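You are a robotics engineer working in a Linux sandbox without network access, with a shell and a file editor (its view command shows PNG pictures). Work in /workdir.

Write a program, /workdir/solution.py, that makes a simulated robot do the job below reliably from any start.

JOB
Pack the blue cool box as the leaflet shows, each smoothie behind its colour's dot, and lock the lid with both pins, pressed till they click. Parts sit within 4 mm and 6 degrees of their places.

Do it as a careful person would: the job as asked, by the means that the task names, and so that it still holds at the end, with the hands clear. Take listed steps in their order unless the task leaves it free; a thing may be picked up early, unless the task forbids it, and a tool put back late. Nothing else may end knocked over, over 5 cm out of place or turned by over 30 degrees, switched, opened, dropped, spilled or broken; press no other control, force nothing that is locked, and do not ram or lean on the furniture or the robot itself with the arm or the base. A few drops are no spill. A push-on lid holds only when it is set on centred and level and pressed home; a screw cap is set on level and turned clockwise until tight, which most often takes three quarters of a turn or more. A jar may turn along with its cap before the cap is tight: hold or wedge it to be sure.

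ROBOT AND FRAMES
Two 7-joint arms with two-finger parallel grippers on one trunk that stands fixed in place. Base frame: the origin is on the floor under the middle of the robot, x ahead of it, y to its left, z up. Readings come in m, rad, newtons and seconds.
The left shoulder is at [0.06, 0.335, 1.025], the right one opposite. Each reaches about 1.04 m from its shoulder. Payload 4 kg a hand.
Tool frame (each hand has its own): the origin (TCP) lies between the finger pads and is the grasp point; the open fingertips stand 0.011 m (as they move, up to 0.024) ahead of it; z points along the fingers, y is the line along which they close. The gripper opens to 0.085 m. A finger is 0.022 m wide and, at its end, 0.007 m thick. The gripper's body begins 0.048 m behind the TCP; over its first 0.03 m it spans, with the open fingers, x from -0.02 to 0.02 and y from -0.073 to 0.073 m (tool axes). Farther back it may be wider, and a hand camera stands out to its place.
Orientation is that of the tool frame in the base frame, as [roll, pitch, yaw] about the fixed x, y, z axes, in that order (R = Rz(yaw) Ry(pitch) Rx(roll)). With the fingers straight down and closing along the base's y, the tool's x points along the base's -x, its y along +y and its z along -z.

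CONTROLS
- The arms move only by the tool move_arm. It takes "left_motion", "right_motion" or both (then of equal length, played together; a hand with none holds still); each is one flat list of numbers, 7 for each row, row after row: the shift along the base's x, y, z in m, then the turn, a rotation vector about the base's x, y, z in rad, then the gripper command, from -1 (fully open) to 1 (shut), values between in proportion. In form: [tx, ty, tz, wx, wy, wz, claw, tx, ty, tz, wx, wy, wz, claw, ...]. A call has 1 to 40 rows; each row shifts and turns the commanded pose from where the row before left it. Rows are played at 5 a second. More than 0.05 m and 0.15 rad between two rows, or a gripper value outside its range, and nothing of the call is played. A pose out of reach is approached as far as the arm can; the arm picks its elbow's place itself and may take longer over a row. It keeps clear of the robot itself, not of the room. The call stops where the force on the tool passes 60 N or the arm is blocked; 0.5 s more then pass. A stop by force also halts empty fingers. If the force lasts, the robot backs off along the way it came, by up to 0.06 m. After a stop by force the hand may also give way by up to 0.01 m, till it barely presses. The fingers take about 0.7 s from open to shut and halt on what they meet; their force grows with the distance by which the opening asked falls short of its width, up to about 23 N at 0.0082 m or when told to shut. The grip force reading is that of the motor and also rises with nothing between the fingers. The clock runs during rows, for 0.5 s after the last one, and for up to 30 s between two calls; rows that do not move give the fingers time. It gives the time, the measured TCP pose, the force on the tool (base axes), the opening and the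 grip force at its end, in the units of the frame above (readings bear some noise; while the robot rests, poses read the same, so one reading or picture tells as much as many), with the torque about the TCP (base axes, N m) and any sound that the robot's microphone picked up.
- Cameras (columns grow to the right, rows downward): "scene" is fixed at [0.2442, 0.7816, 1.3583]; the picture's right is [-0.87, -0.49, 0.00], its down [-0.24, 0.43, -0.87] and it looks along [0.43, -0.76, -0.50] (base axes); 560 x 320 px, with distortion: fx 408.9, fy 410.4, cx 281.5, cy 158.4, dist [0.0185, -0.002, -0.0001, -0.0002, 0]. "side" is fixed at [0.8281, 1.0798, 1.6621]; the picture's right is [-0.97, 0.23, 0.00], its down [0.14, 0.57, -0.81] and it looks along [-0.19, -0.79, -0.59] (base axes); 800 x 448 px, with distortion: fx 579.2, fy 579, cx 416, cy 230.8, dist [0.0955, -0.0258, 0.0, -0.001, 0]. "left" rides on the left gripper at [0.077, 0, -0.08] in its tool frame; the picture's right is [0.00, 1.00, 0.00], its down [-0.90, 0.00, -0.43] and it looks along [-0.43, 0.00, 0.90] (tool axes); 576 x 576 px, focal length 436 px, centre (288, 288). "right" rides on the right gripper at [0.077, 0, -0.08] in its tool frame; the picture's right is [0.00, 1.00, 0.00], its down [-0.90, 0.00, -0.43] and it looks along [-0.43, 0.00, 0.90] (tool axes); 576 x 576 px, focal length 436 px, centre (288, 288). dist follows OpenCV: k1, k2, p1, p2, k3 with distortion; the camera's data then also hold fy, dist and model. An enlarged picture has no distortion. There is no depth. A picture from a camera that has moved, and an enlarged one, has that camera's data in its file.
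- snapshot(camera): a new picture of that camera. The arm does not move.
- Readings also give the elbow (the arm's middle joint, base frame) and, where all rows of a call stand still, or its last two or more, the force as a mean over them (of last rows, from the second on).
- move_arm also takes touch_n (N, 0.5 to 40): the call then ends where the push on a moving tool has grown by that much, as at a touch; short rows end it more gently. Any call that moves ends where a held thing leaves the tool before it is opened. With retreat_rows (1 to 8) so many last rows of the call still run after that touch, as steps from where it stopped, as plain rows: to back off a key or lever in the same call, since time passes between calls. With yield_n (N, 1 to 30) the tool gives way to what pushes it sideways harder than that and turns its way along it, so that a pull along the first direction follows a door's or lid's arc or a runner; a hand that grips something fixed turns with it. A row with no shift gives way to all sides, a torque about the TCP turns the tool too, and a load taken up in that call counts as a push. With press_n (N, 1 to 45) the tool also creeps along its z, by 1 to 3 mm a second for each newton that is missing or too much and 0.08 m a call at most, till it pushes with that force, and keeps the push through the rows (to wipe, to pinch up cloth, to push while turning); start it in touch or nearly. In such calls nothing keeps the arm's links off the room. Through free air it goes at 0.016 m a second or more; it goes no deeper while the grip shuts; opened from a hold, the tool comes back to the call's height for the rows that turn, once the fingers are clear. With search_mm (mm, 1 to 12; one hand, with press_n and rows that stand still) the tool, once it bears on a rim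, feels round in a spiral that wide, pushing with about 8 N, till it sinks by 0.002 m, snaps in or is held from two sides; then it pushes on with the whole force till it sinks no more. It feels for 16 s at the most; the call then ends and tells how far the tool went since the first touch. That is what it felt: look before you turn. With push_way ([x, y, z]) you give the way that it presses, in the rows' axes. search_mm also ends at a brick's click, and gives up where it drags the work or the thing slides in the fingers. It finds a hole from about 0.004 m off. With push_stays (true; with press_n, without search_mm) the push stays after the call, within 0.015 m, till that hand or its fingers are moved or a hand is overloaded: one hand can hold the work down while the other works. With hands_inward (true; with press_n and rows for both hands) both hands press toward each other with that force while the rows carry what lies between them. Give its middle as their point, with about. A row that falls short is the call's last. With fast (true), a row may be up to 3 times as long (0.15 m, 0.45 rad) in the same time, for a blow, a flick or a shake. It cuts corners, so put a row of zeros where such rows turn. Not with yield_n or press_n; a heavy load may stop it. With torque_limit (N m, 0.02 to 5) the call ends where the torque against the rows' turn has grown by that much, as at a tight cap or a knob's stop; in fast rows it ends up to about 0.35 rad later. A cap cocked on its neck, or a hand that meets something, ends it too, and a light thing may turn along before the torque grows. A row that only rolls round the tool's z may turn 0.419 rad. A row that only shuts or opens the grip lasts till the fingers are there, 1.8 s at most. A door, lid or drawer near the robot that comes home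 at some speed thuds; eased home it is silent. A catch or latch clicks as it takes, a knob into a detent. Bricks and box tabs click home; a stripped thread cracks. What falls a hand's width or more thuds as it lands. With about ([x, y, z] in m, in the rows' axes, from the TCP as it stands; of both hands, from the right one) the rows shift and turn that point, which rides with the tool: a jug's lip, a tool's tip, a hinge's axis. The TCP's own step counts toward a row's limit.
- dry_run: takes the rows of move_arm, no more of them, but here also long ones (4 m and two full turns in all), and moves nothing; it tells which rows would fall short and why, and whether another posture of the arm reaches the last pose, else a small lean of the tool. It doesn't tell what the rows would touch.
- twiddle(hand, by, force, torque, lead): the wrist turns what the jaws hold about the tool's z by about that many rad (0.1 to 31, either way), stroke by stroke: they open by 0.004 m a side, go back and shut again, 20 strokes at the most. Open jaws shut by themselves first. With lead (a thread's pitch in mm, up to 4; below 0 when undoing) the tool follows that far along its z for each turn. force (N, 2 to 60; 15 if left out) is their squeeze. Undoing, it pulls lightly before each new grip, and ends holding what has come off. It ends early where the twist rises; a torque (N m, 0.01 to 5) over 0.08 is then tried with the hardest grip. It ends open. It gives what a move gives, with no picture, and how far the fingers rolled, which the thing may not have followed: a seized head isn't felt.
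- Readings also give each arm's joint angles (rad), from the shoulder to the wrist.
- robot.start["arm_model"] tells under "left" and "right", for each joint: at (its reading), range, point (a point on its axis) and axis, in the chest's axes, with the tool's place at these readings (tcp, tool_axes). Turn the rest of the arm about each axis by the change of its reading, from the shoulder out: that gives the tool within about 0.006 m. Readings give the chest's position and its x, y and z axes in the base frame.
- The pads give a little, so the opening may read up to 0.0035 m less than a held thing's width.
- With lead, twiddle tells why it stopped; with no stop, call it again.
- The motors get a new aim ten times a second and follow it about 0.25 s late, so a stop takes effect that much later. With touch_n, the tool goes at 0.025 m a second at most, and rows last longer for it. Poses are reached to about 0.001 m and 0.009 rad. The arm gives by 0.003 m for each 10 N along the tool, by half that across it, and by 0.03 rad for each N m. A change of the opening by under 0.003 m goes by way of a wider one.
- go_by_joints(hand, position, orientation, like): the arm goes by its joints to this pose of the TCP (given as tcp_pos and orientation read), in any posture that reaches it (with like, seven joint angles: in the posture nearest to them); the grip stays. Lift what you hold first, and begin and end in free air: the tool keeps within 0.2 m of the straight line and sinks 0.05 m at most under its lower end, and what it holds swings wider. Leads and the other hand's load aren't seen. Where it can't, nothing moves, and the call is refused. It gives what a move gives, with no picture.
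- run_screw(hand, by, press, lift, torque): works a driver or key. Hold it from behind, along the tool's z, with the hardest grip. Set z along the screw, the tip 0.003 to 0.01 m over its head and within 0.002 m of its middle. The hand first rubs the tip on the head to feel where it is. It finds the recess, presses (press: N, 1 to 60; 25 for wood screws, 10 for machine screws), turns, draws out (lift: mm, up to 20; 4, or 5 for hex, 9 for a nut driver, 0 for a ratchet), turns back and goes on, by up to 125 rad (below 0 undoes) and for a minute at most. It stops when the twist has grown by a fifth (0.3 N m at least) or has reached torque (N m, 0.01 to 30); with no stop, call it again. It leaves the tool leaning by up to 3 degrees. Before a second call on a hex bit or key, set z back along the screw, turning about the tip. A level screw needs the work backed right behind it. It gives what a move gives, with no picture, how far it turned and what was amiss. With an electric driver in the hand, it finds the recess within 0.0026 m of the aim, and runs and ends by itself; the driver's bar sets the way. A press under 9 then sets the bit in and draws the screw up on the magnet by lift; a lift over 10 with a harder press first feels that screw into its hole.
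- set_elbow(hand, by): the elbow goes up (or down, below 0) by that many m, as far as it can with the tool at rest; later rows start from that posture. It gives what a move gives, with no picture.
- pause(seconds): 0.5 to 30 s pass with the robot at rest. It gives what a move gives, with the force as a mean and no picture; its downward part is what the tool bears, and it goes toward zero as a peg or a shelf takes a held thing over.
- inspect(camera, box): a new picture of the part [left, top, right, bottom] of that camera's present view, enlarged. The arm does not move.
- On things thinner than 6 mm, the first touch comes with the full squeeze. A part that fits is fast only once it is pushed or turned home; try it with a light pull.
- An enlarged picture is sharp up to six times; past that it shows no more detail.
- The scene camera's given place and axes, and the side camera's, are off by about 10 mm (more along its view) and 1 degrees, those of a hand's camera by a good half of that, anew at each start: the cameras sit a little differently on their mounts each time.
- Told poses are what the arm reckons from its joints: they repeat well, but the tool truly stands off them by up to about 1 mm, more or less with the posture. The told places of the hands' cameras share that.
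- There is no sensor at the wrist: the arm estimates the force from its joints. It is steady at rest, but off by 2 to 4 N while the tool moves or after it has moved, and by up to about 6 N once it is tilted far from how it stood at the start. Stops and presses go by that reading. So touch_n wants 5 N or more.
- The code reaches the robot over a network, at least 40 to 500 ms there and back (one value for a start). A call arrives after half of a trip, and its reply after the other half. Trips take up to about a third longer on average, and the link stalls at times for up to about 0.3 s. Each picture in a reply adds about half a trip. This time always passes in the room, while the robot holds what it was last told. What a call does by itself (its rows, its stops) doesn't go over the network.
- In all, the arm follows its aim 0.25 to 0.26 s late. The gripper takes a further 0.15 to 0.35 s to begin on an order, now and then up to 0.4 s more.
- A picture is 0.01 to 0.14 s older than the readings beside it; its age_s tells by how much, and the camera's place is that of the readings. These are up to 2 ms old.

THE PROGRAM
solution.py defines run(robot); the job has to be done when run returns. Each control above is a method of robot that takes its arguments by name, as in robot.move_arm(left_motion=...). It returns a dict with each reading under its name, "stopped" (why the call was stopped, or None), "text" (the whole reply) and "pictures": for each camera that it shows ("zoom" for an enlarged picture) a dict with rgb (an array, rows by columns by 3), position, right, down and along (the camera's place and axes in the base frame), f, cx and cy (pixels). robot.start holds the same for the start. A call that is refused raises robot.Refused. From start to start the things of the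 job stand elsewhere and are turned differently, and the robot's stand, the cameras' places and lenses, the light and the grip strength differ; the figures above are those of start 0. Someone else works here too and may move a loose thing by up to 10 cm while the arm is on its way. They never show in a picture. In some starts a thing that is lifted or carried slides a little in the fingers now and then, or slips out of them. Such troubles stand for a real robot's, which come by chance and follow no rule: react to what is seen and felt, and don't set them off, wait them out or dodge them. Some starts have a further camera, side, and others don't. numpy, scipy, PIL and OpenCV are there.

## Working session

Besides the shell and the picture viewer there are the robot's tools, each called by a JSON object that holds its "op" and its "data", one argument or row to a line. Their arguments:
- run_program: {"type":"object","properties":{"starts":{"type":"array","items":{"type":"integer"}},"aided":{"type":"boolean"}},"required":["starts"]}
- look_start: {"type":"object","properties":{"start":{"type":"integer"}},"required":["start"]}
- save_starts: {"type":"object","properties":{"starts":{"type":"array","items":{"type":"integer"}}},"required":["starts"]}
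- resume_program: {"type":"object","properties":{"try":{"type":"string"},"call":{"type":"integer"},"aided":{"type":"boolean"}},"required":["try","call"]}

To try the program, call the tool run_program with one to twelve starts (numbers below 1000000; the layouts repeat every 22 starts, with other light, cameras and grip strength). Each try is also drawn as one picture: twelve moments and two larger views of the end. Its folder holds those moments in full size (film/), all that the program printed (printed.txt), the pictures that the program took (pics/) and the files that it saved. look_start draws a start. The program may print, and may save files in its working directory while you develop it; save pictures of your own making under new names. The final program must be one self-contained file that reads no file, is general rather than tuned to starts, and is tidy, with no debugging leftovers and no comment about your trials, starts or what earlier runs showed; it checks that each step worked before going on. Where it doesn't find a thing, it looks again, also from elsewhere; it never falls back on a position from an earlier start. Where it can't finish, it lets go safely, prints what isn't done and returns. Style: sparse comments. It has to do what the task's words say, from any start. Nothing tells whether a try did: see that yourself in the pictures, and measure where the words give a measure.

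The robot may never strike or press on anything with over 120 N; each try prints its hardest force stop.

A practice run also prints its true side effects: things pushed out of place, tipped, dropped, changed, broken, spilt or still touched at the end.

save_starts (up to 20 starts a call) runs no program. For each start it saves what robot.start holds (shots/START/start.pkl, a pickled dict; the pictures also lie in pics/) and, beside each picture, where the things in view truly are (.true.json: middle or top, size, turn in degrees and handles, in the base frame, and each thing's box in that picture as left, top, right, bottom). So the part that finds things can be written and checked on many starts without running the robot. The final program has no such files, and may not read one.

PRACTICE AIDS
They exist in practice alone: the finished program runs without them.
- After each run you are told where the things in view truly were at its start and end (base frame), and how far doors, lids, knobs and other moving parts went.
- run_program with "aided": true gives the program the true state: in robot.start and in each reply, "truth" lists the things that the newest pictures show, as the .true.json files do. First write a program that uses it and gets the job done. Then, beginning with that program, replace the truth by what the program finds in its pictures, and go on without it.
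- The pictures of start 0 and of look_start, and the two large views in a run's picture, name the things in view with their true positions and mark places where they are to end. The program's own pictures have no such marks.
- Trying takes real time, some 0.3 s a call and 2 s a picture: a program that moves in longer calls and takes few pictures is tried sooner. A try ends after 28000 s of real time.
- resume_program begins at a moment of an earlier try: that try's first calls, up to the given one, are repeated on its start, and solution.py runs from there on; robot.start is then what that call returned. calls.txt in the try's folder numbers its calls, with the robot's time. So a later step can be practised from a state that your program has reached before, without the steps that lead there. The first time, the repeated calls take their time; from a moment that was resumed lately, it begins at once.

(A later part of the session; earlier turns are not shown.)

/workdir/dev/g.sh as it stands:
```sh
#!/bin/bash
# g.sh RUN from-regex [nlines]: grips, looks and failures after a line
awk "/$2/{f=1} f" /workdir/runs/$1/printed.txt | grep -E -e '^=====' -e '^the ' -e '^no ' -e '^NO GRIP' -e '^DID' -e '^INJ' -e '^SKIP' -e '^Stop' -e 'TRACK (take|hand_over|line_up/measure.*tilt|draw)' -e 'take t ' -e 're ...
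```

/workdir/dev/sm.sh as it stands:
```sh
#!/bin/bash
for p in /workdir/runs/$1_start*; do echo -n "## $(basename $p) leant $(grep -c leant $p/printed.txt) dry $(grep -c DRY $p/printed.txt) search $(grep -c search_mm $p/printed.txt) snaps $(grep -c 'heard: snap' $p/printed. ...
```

{"op": "run_program", "data": {
  "starts": [2,4,7,11,16,18,1,3],
  "aided": true
}}

```text
start 2: the program ran to its end; ended at 1994 s after 611 calls; force stops 0; side effects: none; picture: runs/017_start2/film.png
truly, at the start (base frame, m): blue cool box middle [0.808, -0.024, 0.801], turned -89.0 degrees; short divider middle [0.592, 0.34, 0.785], turned -95.0 degrees; short divider middle [0.582, 0.204, 0.785], turned -95.0 degrees; long divider middle [0.542, 0.275, 0.785], turned -95.0 degrees; ice pack middle [0.643, 0.336, 0.799], turned -5.0 degrees; ice pack middle [0.632, 0.2, 0.799], turned -5.0 degrees; green smoothie bottle middle [0.579, -0.252, 0.799], turned -84.0 degrees; green smoothie bottle middle [0.663, -0.243, 0.799], turned -84.0 degrees; yellow smoothie bottle middle [0.589, -0.337, 0.799], turned -84.0 degrees; yellow smoothie bottle middle [0.673, -0.327, 0.799], turned -84.0 degrees; purple smoothie bottle middle [0.598, -0.421, 0.799], turned -84.0 degrees; purple smoothie bottle middle [0.682, -0.412, 0.799], turned -84.0 degrees; cool box lid middle [0.769, 0.257, 0.772], turned -95.0 degrees; locking pin middle [0.766, -0.26, 0.766], turned -84.0 degrees; locking pin middle [0.774, -0.329, 0.766], turned -84.0 degrees; yellow packing board middle [0.688, 0.264, 0.751], turned -95.0 degrees
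truly, at the end (base frame, m): blue cool box middle [0.589, -0.02, 0.801], turned -90.0 degrees; short divider middle [0.592, 0.34, 0.785], turned -95.0 degrees; short divider middle [0.586, -0.031, 0.754], turned -105.0 degrees; long divider middle [0.542, 0.275, 0.785], turned -95.0 degrees; ice pack middle [0.643, 0.336, 0.799], turned -5.0 degrees; ice pack middle [0.632, 0.2, 0.799], turned -5.0 degrees; green smoothie bottle middle [0.579, -0.252, 0.799], turned -84.0 degrees; green smoothie bottle middle [0.663, -0.243, 0.799], turned -84.0 degrees; yellow smoothie bottle middle [0.589, -0.337, 0.799], turned -84.0 degrees; yellow smoothie bottle middle [0.673, -0.327, 0.799], turned -84.0 degrees; purple smoothie bottle middle [0.598, -0.421, 0.799], turned -84.0 degrees; purple smoothie bottle middle [0.682, -0.412, 0.799], turned -84.0 degrees; cool box lid middle [0.769, 0.257, 0.772], turned -95.0 degrees; locking pin middle [0.766, -0.26, 0.766], turned -84.0 degrees; locking pin middle [0.774, -0.329, 0.766], turned -84.0 degrees; yellow packing board middle [0.688, 0.264, 0.751], turned -95.0 degrees
                                                                                                                                                                                                                                                                                                                                                                                                                                                                                                                                                                                                                                                                                                                                                                                                                                                                                                                                                                                                                                                                                                                                                                                                                                                                                                               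                                                                                                                                                                                                                                                                                                                                                                                                                                                                                                                                                                                                                                                                                                                                                                                                                                                                                                                                                                                                                                                                                                                                                                                                                                                                                 end

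start 4: the program ran to its end; ended at 2380 s after 822 calls; force stops 0; side effects: none; picture: runs/017_start4/film.png
truly, at the start (base frame, m): blue cool box middle [0.79, -0.024, 0.801], turned -89.0 degrees; short divider middle [0.585, 0.326, 0.785], turned -92.0 degrees; short divider middle [0.581, 0.19, 0.785], turned -92.0 degrees; long divider middle [0.538, 0.26, 0.785], turned -92.0 degrees; ice pack middle [0.636, 0.325, 0.799], turned -2.0 degrees; ice pack middle [0.631, 0.189, 0.799], turned -2.0 degrees; green smoothie bottle middle [0.595, -0.241, 0.799], turned -88.0 degrees; green smoothie bottle middle [0.679, -0.238, 0.799], turned -88.0 degrees; yellow smoothie bottle middle [0.598, -0.326, 0.799], turned -88.0 degrees; yellow smoothie bottle middle [0.683, -0.323, 0.799], turned -88.0 degrees; purple smoothie bottle middle [0.601, -0.411, 0.799], turned -88.0 degrees; purple smoothie bottle middle [0.686, -0.408, 0.799], turned -88.0 degrees; cool box lid middle [0.765, 0.252, 0.772], turned -92.0 degrees; locking pin middle [0.781, -0.262, 0.766], turned -88.0 degrees; locking pin middle [0.783, -0.332, 0.766], turned -88.0 degrees; cream packing board middle [0.713, -0.324, 0.751], turned -88.0 degrees
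truly, at the end (base frame, m): blue cool box middle [0.584, -0.018, 0.801], turned -89.0 degrees; short divider middle [0.582, 0.018, 0.754], turned 93.0 degrees; short divider middle [0.585, -0.044, 0.79], turned -180.0 degrees; long divider middle [0.594, -0.019, 0.793], turned -109.0 degrees; ice pack middle [0.586, -0.112, 0.804], turned -89.0 degrees; ice pack middle [0.576, 0.013, 0.805], turned -17.0 degrees; green smoothie bottle middle [0.595, -0.241, 0.799], turned -88.0 degrees; green smoothie bottle middle [0.679, -0.238, 0.799], turned -88.0 degrees; yellow smoothie bottle middle [0.598, -0.326, 0.799], turned -88.0 degrees; yellow smoothie bottle middle [0.683, -0.323, 0.799], turned -88.0 degrees; purple smoothie bottle middle [0.601, -0.411, 0.799], turned -88.0 degrees; purple smoothie bottle middle [0.686, -0.408, 0.799], turned -88.0 degrees; cool box lid middle [0.766, 0.252, 0.772], turned -92.0 degrees; locking pin middle [0.781, -0.262, 0.766], turned -88.0 degrees; locking pin middle [0.783, -0.332, 0.766], turned -88.0 degrees; yellow packing board middle [0.684, 0.255, 0.751], turned -92.0 degrees
                                                                                                                                                                                                                                                                                                                                                                                                                                                                                                                                                                                                                                                                                                                                                                                                                                                                                                                                                                                                                                                                                                                                                                                                                                                                                                       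                                                                                                                                                                                                                                                                                                                                                                                                                                                                                                                                                                                                                                                                                                                                                                                                                                                                                                                                                                                                                                                                                                                                                                                                                                                                                         end

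start 7: the program ran to its end; ended at 2605 s after 1328 calls; force stops 0; side effects: cb purple0 on the floor; picture: runs/017_start7/film.png
truly, at the start (base frame, m): blue cool box middle [0.752, -0.015, 0.801], turned -113.0 degrees; short divider middle [0.593, 0.361, 0.785], turned -89.0 degrees; short divider middle [0.595, 0.225, 0.785], turned -89.0 degrees; long divider middle [0.549, 0.292, 0.785], turned -89.0 degrees; ice pack middle [0.644, 0.362, 0.799], turned 1.0 degrees; ice pack middle [0.646, 0.226, 0.799], turned 1.0 degrees; green smoothie bottle middle [0.601, -0.242, 0.799], turned -87.0 degrees; green smoothie bottle middle [0.686, -0.238, 0.799], turned -87.0 degrees; yellow smoothie bottle middle [0.605, -0.327, 0.799], turned -87.0 degrees; yellow smoothie bottle middle [0.69, -0.323, 0.799], turned -87.0 degrees; purple smoothie bottle middle [0.609, -0.412, 0.799], turned -87.0 degrees; purple smoothie bottle middle [0.694, -0.408, 0.799], turned -87.0 degrees; cool box lid middle [0.777, 0.297, 0.772], turned -89.0 degrees; locking pin middle [0.787, -0.261, 0.766], turned -87.0 degrees; locking pin middle [0.791, -0.331, 0.766], turned -87.0 degrees; yellow packing board middle [0.695, 0.295, 0.751], turned -89.0 degrees
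truly, at the end (base frame, m): blue cool box middle [0.589, -0.017, 0.801], turned -90.0 degrees; short divider middle [0.589, 0.008, 0.79], turned -180.0 degrees; short divider middle [0.589, -0.043, 0.79], turned 0.0 degrees; long divider middle [0.588, -0.017, 0.79], turned -90.0 degrees; ice pack middle [0.59, 0.076, 0.804], turned -90.0 degrees; ice pack middle [0.59, -0.112, 0.804], turned -90.0 degrees; green smoothie bottle middle [0.563, 0.036, 0.804], turned -87.0 degrees; green smoothie bottle middle [0.615, 0.036, 0.804], turned 144.0 degrees; yellow smoothie bottle middle [0.562, -0.016, 0.804], turned -88.0 degrees; yellow smoothie bottle middle [0.616, -0.017, 0.804], turned -87.0 degrees; purple smoothie bottle middle [0.355, -0.234, 0.022], turned -106.0 degrees; purple smoothie bottle middle [0.564, -0.07, 0.804], turned -87.0 degrees; cool box lid middle [0.777, 0.297, 0.772], turned -89.0 degrees; locking pin middle [0.787, -0.261, 0.766], turned -87.0 degrees; locking pin middle [0.791, -0.331, 0.766], turned -87.0 degrees; cream packing board middle [0.72, -0.324, 0.751], turned -87.0 degrees
                                                                                                                                                                                                                                                                                                                                                                                                                                                                                                                                                                                                                                                                                                                                                                                                                                                                                                                                                                                                                                                                                                                                                                                                                                                                                                                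                                                                                                                                                                                                                                                                                                                                                                                                                                                                                                                                                                                                                                                                                                                                                                                                                                                                                                                                                                                                                                                                                                                                                                                                                                                                                end

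start 11: the program ran to its end; ended at 2263 s after 1041 calls; force stops 0; side effects: cb yellow0 on the floor; picture: runs/017_start11/film.png
truly, at the start (base frame, m): blue cool box middle [0.791, -0.023, 0.801], turned -79.0 degrees; short divider middle [0.613, 0.375, 0.785], turned -100.0 degrees; short divider middle [0.59, 0.241, 0.785], turned -100.0 degrees; long divider middle [0.557, 0.316, 0.785], turned -100.0 degrees; ice pack middle [0.663, 0.367, 0.799], turned -10.0 degrees; ice pack middle [0.64, 0.233, 0.799], turned -10.0 degrees; green smoothie bottle middle [0.569, -0.238, 0.799], turned -88.0 degrees; green smoothie bottle middle [0.654, -0.236, 0.799], turned -88.0 degrees; yellow smoothie bottle middle [0.571, -0.323, 0.799], turned -88.0 degrees; yellow smoothie bottle middle [0.656, -0.321, 0.799], turned -88.0 degrees; purple smoothie bottle middle [0.574, -0.408, 0.799], turned -88.0 degrees; purple smoothie bottle middle [0.659, -0.406, 0.799], turned -88.0 degrees; cool box lid middle [0.782, 0.277, 0.772], turned -100.0 degrees; locking pin middle [0.755, -0.261, 0.766], turned -88.0 degrees; locking pin middle [0.757, -0.331, 0.766], turned -88.0 degrees; yellow packing board middle [0.701, 0.291, 0.751], turned -100.0 degrees
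truly, at the end (base frame, m): blue cool box middle [0.588, -0.018, 0.801], turned -90.0 degrees; short divider middle [0.588, 0.007, 0.79], turned 180.0 degrees; short divider middle [0.588, -0.045, 0.79], turned -180.0 degrees; long divider middle [0.588, -0.019, 0.79], turned 90.0 degrees; ice pack middle [0.589, -0.112, 0.804], turned -90.0 degrees; ice pack middle [0.587, 0.076, 0.804], turned -90.0 degrees; green smoothie bottle middle [0.607, -0.297, 0.77], turned -161.0 degrees; green smoothie bottle middle [0.562, 0.035, 0.804], turned -86.0 degrees; yellow smoothie bottle middle [0.349, -0.051, 0.022], turned -156.0 degrees; yellow smoothie bottle middle [0.561, -0.018, 0.804], turned -86.0 degrees; purple smoothie bottle middle [0.574, -0.408, 0.799], turned -88.0 degrees; purple smoothie bottle middle [0.659, -0.406, 0.799], turned -88.0 degrees; cool box lid middle [0.782, 0.277, 0.772], turned -100.0 degrees; locking pin middle [0.755, -0.261, 0.766], turned -88.0 degrees; locking pin middle [0.757, -0.331, 0.766], turned -88.0 degrees; yellow packing board middle [0.701, 0.291, 0.751], turned -100.0 degrees
                                                                                                                                                                                                                                                                                                                                                                                                                                                                                                                                                                                                                                                                                                                                                                                                                                                                                                                                                                                                                                                                                                                                                                                                                                                                                                        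                                                                                                                                                                                                                                                                                                                                                                                                                                                                                                                                                                                                                                                                                                                                                                                                                                                                                                                                                                                                                                                                                                                                                                                                                                                                                        end

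start 16: the program ran to its end; ended at 982 s after 570 calls; force stops 0; side effects: none; picture: runs/017_start16/film.png
truly, at the start (base frame, m): blue cool box middle [0.786, -0.045, 0.801], turned -87.0 degrees; short divider middle [0.604, 0.329, 0.785], turned -93.0 degrees; short divider middle [0.598, 0.193, 0.785], turned -93.0 degrees; long divider middle [0.556, 0.263, 0.785], turned -93.0 degrees; ice pack middle [0.655, 0.327, 0.799], turned -3.0 degrees; ice pack middle [0.649, 0.191, 0.799], turned -3.0 degrees; green smoothie bottle middle [0.594, -0.245, 0.799], turned -88.0 degrees; green smoothie bottle middle [0.679, -0.243, 0.799], turned -88.0 degrees; yellow smoothie bottle middle [0.597, -0.33, 0.799], turned -88.0 degrees; yellow smoothie bottle middle [0.682, -0.328, 0.799], turned -88.0 degrees; purple smoothie bottle middle [0.599, -0.415, 0.799], turned -88.0 degrees; purple smoothie bottle middle [0.684, -0.413, 0.799], turned -88.0 degrees; cool box lid middle [0.784, 0.253, 0.772], turned -93.0 degrees; locking pin middle [0.78, -0.268, 0.766], turned -88.0 degrees; locking pin middle [0.782, -0.338, 0.766], turned -88.0 degrees; yellow packing board middle [0.702, 0.256, 0.751], turned -93.0 degrees
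truly, at the end (base frame, m): blue cool box middle [0.585, -0.02, 0.801], turned -90.0 degrees; short divider middle [0.585, 0.006, 0.79], turned 180.0 degrees; short divider middle [0.584, -0.047, 0.79], turned 0.0 degrees; long divider middle [0.585, -0.021, 0.79], turned -91.0 degrees; ice pack middle [0.586, 0.073, 0.804], turned -90.0 degrees; ice pack middle [0.586, -0.114, 0.804], turned -90.0 degrees; green smoothie bottle middle [0.559, 0.033, 0.804], turned -88.0 degrees; green smoothie bottle middle [0.613, 0.034, 0.804], turned 151.0 degrees; yellow smoothie bottle middle [0.557, -0.019, 0.804], turned -92.0 degrees; yellow smoothie bottle middle [0.612, -0.019, 0.804], turned -27.0 degrees; purple smoothie bottle middle [0.56, -0.073, 0.804], turned -89.0 degrees; purple smoothie bottle middle [0.612, -0.073, 0.804], turned -89.0 degrees; cool box lid middle [0.585, -0.021, 0.881], turned -90.0 degrees; locking pin middle [0.511, -0.02, 0.867], turned -88.0 degrees; locking pin middle [0.659, -0.02, 0.867], turned -88.0 degrees
                                                                                                                                                                                                                                                                                                                                                                                                                                                                                                                                                                                                                                                                                                                                                                                                                                                                                                                                                                                                                                                                                                                                                                                                                                                                                                                                                                                          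                                                                                                                                                                                                                                                                                                                                                                                                                                                                                                                                                                                                                                                                                                                                                                                                                                                                                                                                                                                                                                                                                                                                                                                                      end

start 18: the program ran to its end; ended at 2810 s after 1452 calls; force stops 0; side effects: none; picture: runs/017_start18/film.png
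truly, at the start (base frame, m): blue cool box middle [0.785, -0.015, 0.801], turned -65.0 degrees; short divider middle [0.605, 0.371, 0.785], turned -88.0 degrees; short divider middle [0.61, 0.235, 0.785], turned -88.0 degrees; long divider middle [0.562, 0.302, 0.785], turned -88.0 degrees; ice pack middle [0.656, 0.373, 0.799], turned 2.0 degrees; ice pack middle [0.66, 0.237, 0.799], turned 2.0 degrees; green smoothie bottle middle [0.57, -0.27, 0.799], turned -81.0 degrees; green smoothie bottle middle [0.654, -0.257, 0.799], turned -81.0 degrees; yellow smoothie bottle middle [0.583, -0.354, 0.799], turned -81.0 degrees; yellow smoothie bottle middle [0.667, -0.341, 0.799], turned -81.0 degrees; purple smoothie bottle middle [0.597, -0.438, 0.799], turned -81.0 degrees; purple smoothie bottle middle [0.681, -0.425, 0.799], turned -81.0 degrees; cool box lid middle [0.79, 0.31, 0.772], turned -88.0 degrees; locking pin middle [0.757, -0.269, 0.766], turned -81.0 degrees; locking pin middle [0.768, -0.338, 0.766], turned -81.0 degrees; cream packing board middle [0.697, -0.339, 0.751], turned -81.0 degrees
truly, at the end (base frame, m): blue cool box middle [0.534, -0.003, 0.801], turned -111.0 degrees; short divider middle [0.524, -0.028, 0.79], turned 159.0 degrees; short divider middle [0.543, 0.021, 0.79], turned 159.0 degrees; long divider middle [0.533, -0.004, 0.79], turned -111.0 degrees; ice pack middle [0.566, 0.085, 0.804], turned 69.0 degrees; ice pack middle [0.501, -0.092, 0.804], turned -110.0 degrees; green smoothie bottle middle [0.525, 0.057, 0.804], turned -102.0 degrees; green smoothie bottle middle [0.574, 0.038, 0.804], turned -71.0 degrees; yellow smoothie bottle middle [0.507, 0.007, 0.804], turned -102.0 degrees; yellow smoothie bottle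 middle [0.555, -0.011, 0.804], turned -101.0 degrees; purple smoothie bottle middle [0.488, -0.044, 0.804], turned -103.0 degrees; purple smoothie bottle middle [0.536, -0.061, 0.804], turned -102.0 degrees; cool box lid middle [0.534, -0.003, 0.884], turned -109.0 degrees; locking pin middle [0.463, 0.023, 0.874], turned -99.0 degrees; locking pin middle [0.77, 0.026, 0.749], turned 141.0 degrees; yellow packing board middle [0.708, 0.307, 0.751], turned -88.0 degrees
                                                                                                                                                                                                                                                                                                                                                                                                                                                                                                                                                                                                                                                                                                                                                                                                                                                                                                                                                                                                                                                                                                                                                                                                                                                                                                                                                                                                                                                                                                                                                                                                                                                                                                                                                                                                                                                                                                                                                                                                     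                                                                                                                                                                                                                                                                                                                                                                                                                                                                                                                                                                                           end

start 1: the program ran to its end; ended at 1947 s after 1045 calls; force stops 0; side effects: none; picture: runs/017_start1/film.png
truly, at the start (base frame, m): blue cool box middle [0.818, -0.033, 0.801], turned -93.0 degrees; short divider middle [0.598, 0.343, 0.785], turned -94.0 degrees; short divider middle [0.589, 0.207, 0.785], turned -94.0 degrees; long divider middle [0.548, 0.278, 0.785], turned -94.0 degrees; ice pack middle [0.649, 0.34, 0.799], turned -4.0 degrees; ice pack middle [0.639, 0.204, 0.799], turned -4.0 degrees; green smoothie bottle middle [0.573, -0.25, 0.799], turned -84.0 degrees; green smoothie bottle middle [0.657, -0.241, 0.799], turned -84.0 degrees; yellow smoothie bottle middle [0.582, -0.334, 0.799], turned -84.0 degrees; yellow smoothie bottle middle [0.666, -0.325, 0.799], turned -84.0 degrees; purple smoothie bottle middle [0.591, -0.419, 0.799], turned -84.0 degrees; purple smoothie bottle middle [0.675, -0.41, 0.799], turned -84.0 degrees; cool box lid middle [0.776, 0.263, 0.772], turned -94.0 degrees; locking pin middle [0.76, -0.258, 0.766], turned -84.0 degrees; locking pin middle [0.767, -0.328, 0.766], turned -84.0 degrees; cream packing board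 middle [0.696, -0.325, 0.751], turned -84.0 degrees
truly, at the end (base frame, m): blue cool box middle [0.589, -0.022, 0.801], turned -90.0 degrees; short divider middle [0.589, 0.003, 0.79], turned 0.0 degrees; short divider middle [0.589, -0.049, 0.79], turned 0.0 degrees; long divider middle [0.588, -0.022, 0.79], turned -90.0 degrees; ice pack middle [0.591, 0.071, 0.804], turned -90.0 degrees; ice pack middle [0.589, -0.117, 0.804], turned -90.0 degrees; green smoothie bottle middle [0.564, 0.031, 0.804], turned 160.0 degrees; green smoothie bottle middle [0.617, 0.032, 0.804], turned -54.0 degrees; yellow smoothie bottle middle [0.563, -0.022, 0.804], turned -84.0 degrees; yellow smoothie bottle middle [0.616, -0.021, 0.804], turned -84.0 degrees; purple smoothie bottle middle [0.616, -0.076, 0.804], turned -163.0 degrees; purple smoothie bottle middle [0.563, -0.073, 0.804], turned -85.0 degrees; cool box lid middle [0.589, -0.021, 0.881], turned -90.0 degrees; locking pin middle [0.515, -0.022, 0.867], turned -79.0 degrees; locking pin middle [0.663, -0.022, 0.867], turned -15.0 degrees
                                                                                                                                                                                                                                                                                                                                                                                                                                                                                                                                                                                                                                                                                                                                                                                                                                                                                                                                                                                                                                                                                                                                                                                                                                                                                                                                  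                                                                                                                                                                                                                                                                                                                                                                                                                                                                                                                                                                                                                                                                                                                                                                                                                                                                                                                                                                                                                                                                                                                                                                                                                                                              end

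start 3: the program ran to its end; ended at 1091 s after 625 calls; force stops 0; side effects: none; picture: runs/017_start3/film.png
truly, at the start (base frame, m): blue cool box middle [0.784, 0.002, 0.801], turned -95.0 degrees; short divider middle [0.608, 0.361, 0.785], turned -91.0 degrees; short divider middle [0.604, 0.225, 0.785], turned -91.0 degrees; long divider middle [0.561, 0.294, 0.785], turned -91.0 degrees; ice pack middle [0.659, 0.359, 0.799], turned -1.0 degrees; ice pack middle [0.655, 0.224, 0.799], turned -1.0 degrees; green smoothie bottle middle [0.588, -0.224, 0.799], turned -93.0 degrees; green smoothie bottle middle [0.673, -0.228, 0.799], turned -93.0 degrees; yellow smoothie bottle middle [0.584, -0.309, 0.799], turned -93.0 degrees; yellow smoothie bottle middle [0.669, -0.313, 0.799], turned -93.0 degrees; purple smoothie bottle middle [0.58, -0.394, 0.799], turned -93.0 degrees; purple smoothie bottle middle [0.665, -0.397, 0.799], turned -93.0 degrees; cool box lid middle [0.789, 0.288, 0.772], turned -91.0 degrees; locking pin middle [0.772, -0.26, 0.766], turned -93.0 degrees; locking pin middle [0.768, -0.33, 0.766], turned -93.0 degrees; yellow packing board middle [0.707, 0.29, 0.751], turned -91.0 degrees
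truly, at the end (base frame, m): blue cool box middle [0.59, -0.018, 0.801], turned -90.0 degrees; short divider middle [0.59, 0.008, 0.79], turned -180.0 degrees; short divider middle [0.589, -0.045, 0.79], turned 0.0 degrees; long divider middle [0.59, -0.018, 0.79], turned -91.0 degrees; ice pack middle [0.591, 0.075, 0.804], turned -90.0 degrees; ice pack middle [0.59, -0.113, 0.804], turned -90.0 degrees; green smoothie bottle middle [0.563, 0.034, 0.804], turned -99.0 degrees; green smoothie bottle middle [0.617, 0.033, 0.804], turned -19.0 degrees; yellow smoothie bottle middle [0.563, -0.018, 0.804], turned -126.0 degrees; yellow smoothie bottle middle [0.617, -0.018, 0.804], turned -93.0 degrees; purple smoothie bottle middle [0.564, -0.071, 0.804], turned -92.0 degrees; purple smoothie bottle middle [0.618, -0.07, 0.804], turned -93.0 degrees; cool box lid middle [0.591, -0.014, 0.884], turned -90.0 degrees; locking pin middle [0.772, -0.26, 0.766], turned -93.0 degrees; locking pin middle [0.768, -0.33, 0.766], turned -93.0 degrees; yellow packing board middle [0.707, 0.29, 0.751], turned -91.0 degrees
                                                                                                                                                                                                                                                                                                                                                                                                                                                                                                                                                                                                                                                                                                                                                                                                                                                                                                                                                                                                                                                                                                                                                                                                                                                                                                                   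                                                                                                                                                                                                                                                                                                                                                                                                                                                                                                                                                                                                                                                                                                                                                                                                                                                                                                                                                                                                                                                                                                                                                                                                                                                                             end
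```

```bash
cd /workdir; cat > dev/s2.sh <<'E'
#!/bin/bash
/workdir/dev/sm.sh $1 | sed -E 's/NO GRIP [a-z ]*\[[^|]*/NG/g; s/fingers (did not get|met something at) the/\1/g; s/(DROP [a-z ]+[0-9]+)\|[a-z ]+ slipped/\1/g; s/The cool box.*//; s/leant 0 //; s/DID //g' | cut -c1-900
E
chmod +x dev/s2.sh; dev/s2.sh 017; cp solution.py /tmp/dev017.py; cat old/src_015/*.py > solution.py
```

```text
## 017_start1 dry 1 search 2 snaps 2: DROP short 11|hand_over|DROP green 8|DROP purple 12|NG|hand_over|draw_nearer|DROP pin 16|2 met something at pin|NG|NG|drag|NG|drag|did not get pin|hand_over|
## 017_start11 dry 0 search 0 snaps 0: DROP short 10|hand_over|DROP ice pack 15|NG|2 hand_over|DROP yellow 11|7 no yellow was found|SKIPPED yellow|
## 017_start16 dry 0 search 0 snaps 2: DROP short 16|DROP green 12|DROP yellow 14|draw_nearer|
## 017_start18 dry 2 search 0 snaps 1: DROP short 9|2 short slipped|hand_over|DROP ice pack 14|DROP ice pack 15|green slipped|draw_nearer|DROP lid 16|DROP pin 17|NG|NG|right arm cannot get to where it is needed|NG|drag|NG|drag|NG|drag|NG|drag|NG|drag|NG|drag|NG|drag|NG|drag|no hand can get at the pin|NG|drag|2 met something at pin|2 pin slipped|SKIPPED pin|
## 017_start2 dry 2 search 0 snaps 0: DROP short 12|NG|drag|NG|drag|NG|drag|NG|drag|NG|drag|NG|drag|NG|drag|NG|drag|no hand can get at the short|NG|drag|NG|drag|NG|drag|NG|drag|NG|drag|NG|drag|NG|drag|NG|drag|no hand can get at the short|SKIPPED short|
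## 017_start3 dry 1 search 1 snaps 0: short slipped|green slipped|DROP green 9|met something at green|DROP yellow 8|draw_nearer|DROP lid 16|Stopped: the box was not found again. Not done: lid, pin, pin.|
## 017_start4 dry 1 search 0 snaps 0: DROP short 17|DROP long 9|DROP ice pack 10|7 no ice pack was found|SKIPPED ice pack|
## 017_start7 dry 1 search 0 snaps 0: short slipped|DROP green 10|NG|drag|3 met something at green|NG|drag|2 did not get green|NG|drag|hand_over|DROP purple 9|7 no purple was found|SKIPPED purple|
```

```bash
cd /workdir && dev/g.sh 017_start3 'INJECTED DROP lid' 14; grep -E "TRACK is_seated.*lid" runs/017_start{3,18}/printed.txt | sed -E 's/  */ /g' | cut -c17-210; dev/g.sh 017_start18 'INJECTED DROP lid' 30
```

```text
INJECTED DROP lid 16
the lid slipped out of the left hand
Stopped: the box was not found again. Not done: lid, pin, pin.
/printed.txt: TRACK is_seated [149, 150, 151] share 0.11 moved [-2.3 1.5 3.6] [-1.4 1.2 1.1] lid [ 0.582 -0.017 0.885] tilt 1.9 yaw 1.6 | err [-19.7 -33.3 -0.5] true tilt 0 yaw -89.0
/printed.txt: TRACK is_seated [161, 162, 163] share 0.94 moved [ 0.5 0.2 -0.4] [-0. -0.1 0. ] lid [ 0.585 -0.018 0.881] tilt 0.1 yaw 0.3 | err [ 0.4 0.6 -0.2] true tilt 0 yaw -90.0
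INJECTED DROP lid 16
the lid slipped out of the left hand
===== left lid [0.603 0.017 0.886] tilt 0.0 yaw -179.6 | err [0.7 1. 0. ] T 0 yaw -89.0 grip [-0. 0. 55.] [0. -0. -1.] [0.014 0.035 0. 0. ]
 take/reach_for [158] share 0.97 moved [-0.1 0.5 0. ] [0. 0. -0.] t0.0 y-179.7 err [0.8 0.5 0. ] T 0 yaw -89.0
 #620 l take [0.6018, 0.0166, 0.9159] F [0.9, 2.0, 0.6] gap 0.0139 
 line_up/measure [159, 160] share 0.87 moved [0.2 -0.6 -1.3] [0.1 0.1 -0. ] t0.1 y-179.7 err [0.4 0.5 -0.1] T 0 yaw -90.0
 #627 l insert [0.5849, -0.0184, 0.9109] F [-0.9, 2.2, 3.9] gap 0.0139 {'touch_n': 6} 
===== right pin [0.757 -0.268 0.765] tilt 0.0 yaw -0.0 | err [0.2 0.6 -0.9] T 0 yaw -81.0 grip [-4. 0. 48.] [0.21 -0. -0.98] [0.018 0.034 0. 0. ]
 take/reach_for [164] share 0.78 moved [-0.4 -0.2 0. ] [0. 0. 0.1] t0.0 y0.1 err [-0.3 0.4 -0.9] T 0 yaw -81.0
 #646 r take [0.753, -0.2679, 0.7942] F [0.1, -1.5, 0.5] gap 0.0177 
 line_up/measure [165, 166] share 0.73 moved [1.1 0.1 -2. ] [-0. -0.5 0. ] t0.4 y0.4 err [0.5 -0. -0. ] T 1 yaw -80.0
 line_up/measure [165, 166] share 0.88 moved [0.5 -0.4 0.3] [0. 0. 0.1] t0.0 y0.3 err [0.3 -0. 0.5] T 0 yaw -90.0
 #653 r insert [0.507, -0.0187, 0.902] F [1.2, 1.3, -2.6] gap 0.0177 {'touch_n': 6} ["stopped in row 6 TOUCH
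===== right pin [0.768 -0.337 0.765] tilt 0.0 yaw -0.0 | err [0.4 0.6 -0.8] T 0 yaw -81.0 grip [-4. 0. 48.] [0.21 -0. -0.98] [0.018 0.034 0. 0. ]
 take/reach_for [173] share 0.78 moved [-0.5 -0.5 0. ] [0. 0. -0.1] t0.0 y-0.1 err [-0.1 0.1 -0.8] T 0 yaw -81.0
 #687 r take [0.764, -0.3377, 0.7946] F [0.0, 1.4, 1.4] gap 0.0177 
INJECTED DROP pin 17
the pin slipped out of the right hand
NO GRIP pin [0.658 -0.06 0.75 ] tilt 93.8 yaw -84.3 | err [0.5 0.8 0.9] T 90 yaw 8.0
NO GRIP pin [0.849 -0.034 0.748] tilt 89.6 yaw -82.6 | err [1. 2.2 -1.2] T 90 yaw -172.0
the right arm cannot get to where it is needed
NO GRIP pin [0.849 -0.035 0.749] tilt 94.3 yaw -81.9 | err [0.5 0.7 0.1] T 90 yaw -172.0
 #853 r make_room/drag [0.846, -0.0366, 0.8613] F [-2.4, -1.5, 1.9] gap 0.0 {'touch_n': 6} ["stopped in row 3 TOUCH
 #854 r make_room/drag [0.7126, -0.0399, 0.8905] F [6.4, -1.1, 6.3] gap 0.0 {'press_n': 7, 'push_way': [0, 0, -1]} 
DID drag
NO GRIP pin [0.849 -0.036 0.749] tilt 89.6 yaw -82.4 | err [0.8 0.5 0.2] T 90 yaw -172.0
 #895 r make_room/drag [0.8345, -0.0367, 0.8295] F [0.2, -1.5, 1.8] gap 0.0 {'touch_n': 6} ["stopped in row 3 TOUCH
 #896 r make_room/drag [0.8361, 0.0983, 0.8156] F [4.8, -9.3, 8.7] gap 0.0 {'press_n': 7, 'push_way': [0, 0, -1]} 
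DID drag
NO GRIP pin [0.849 -0.036 0.746] tilt 90.5 yaw -82.0 | err [1.1 -0.4 -3.1] T 90 yaw -172.0
```

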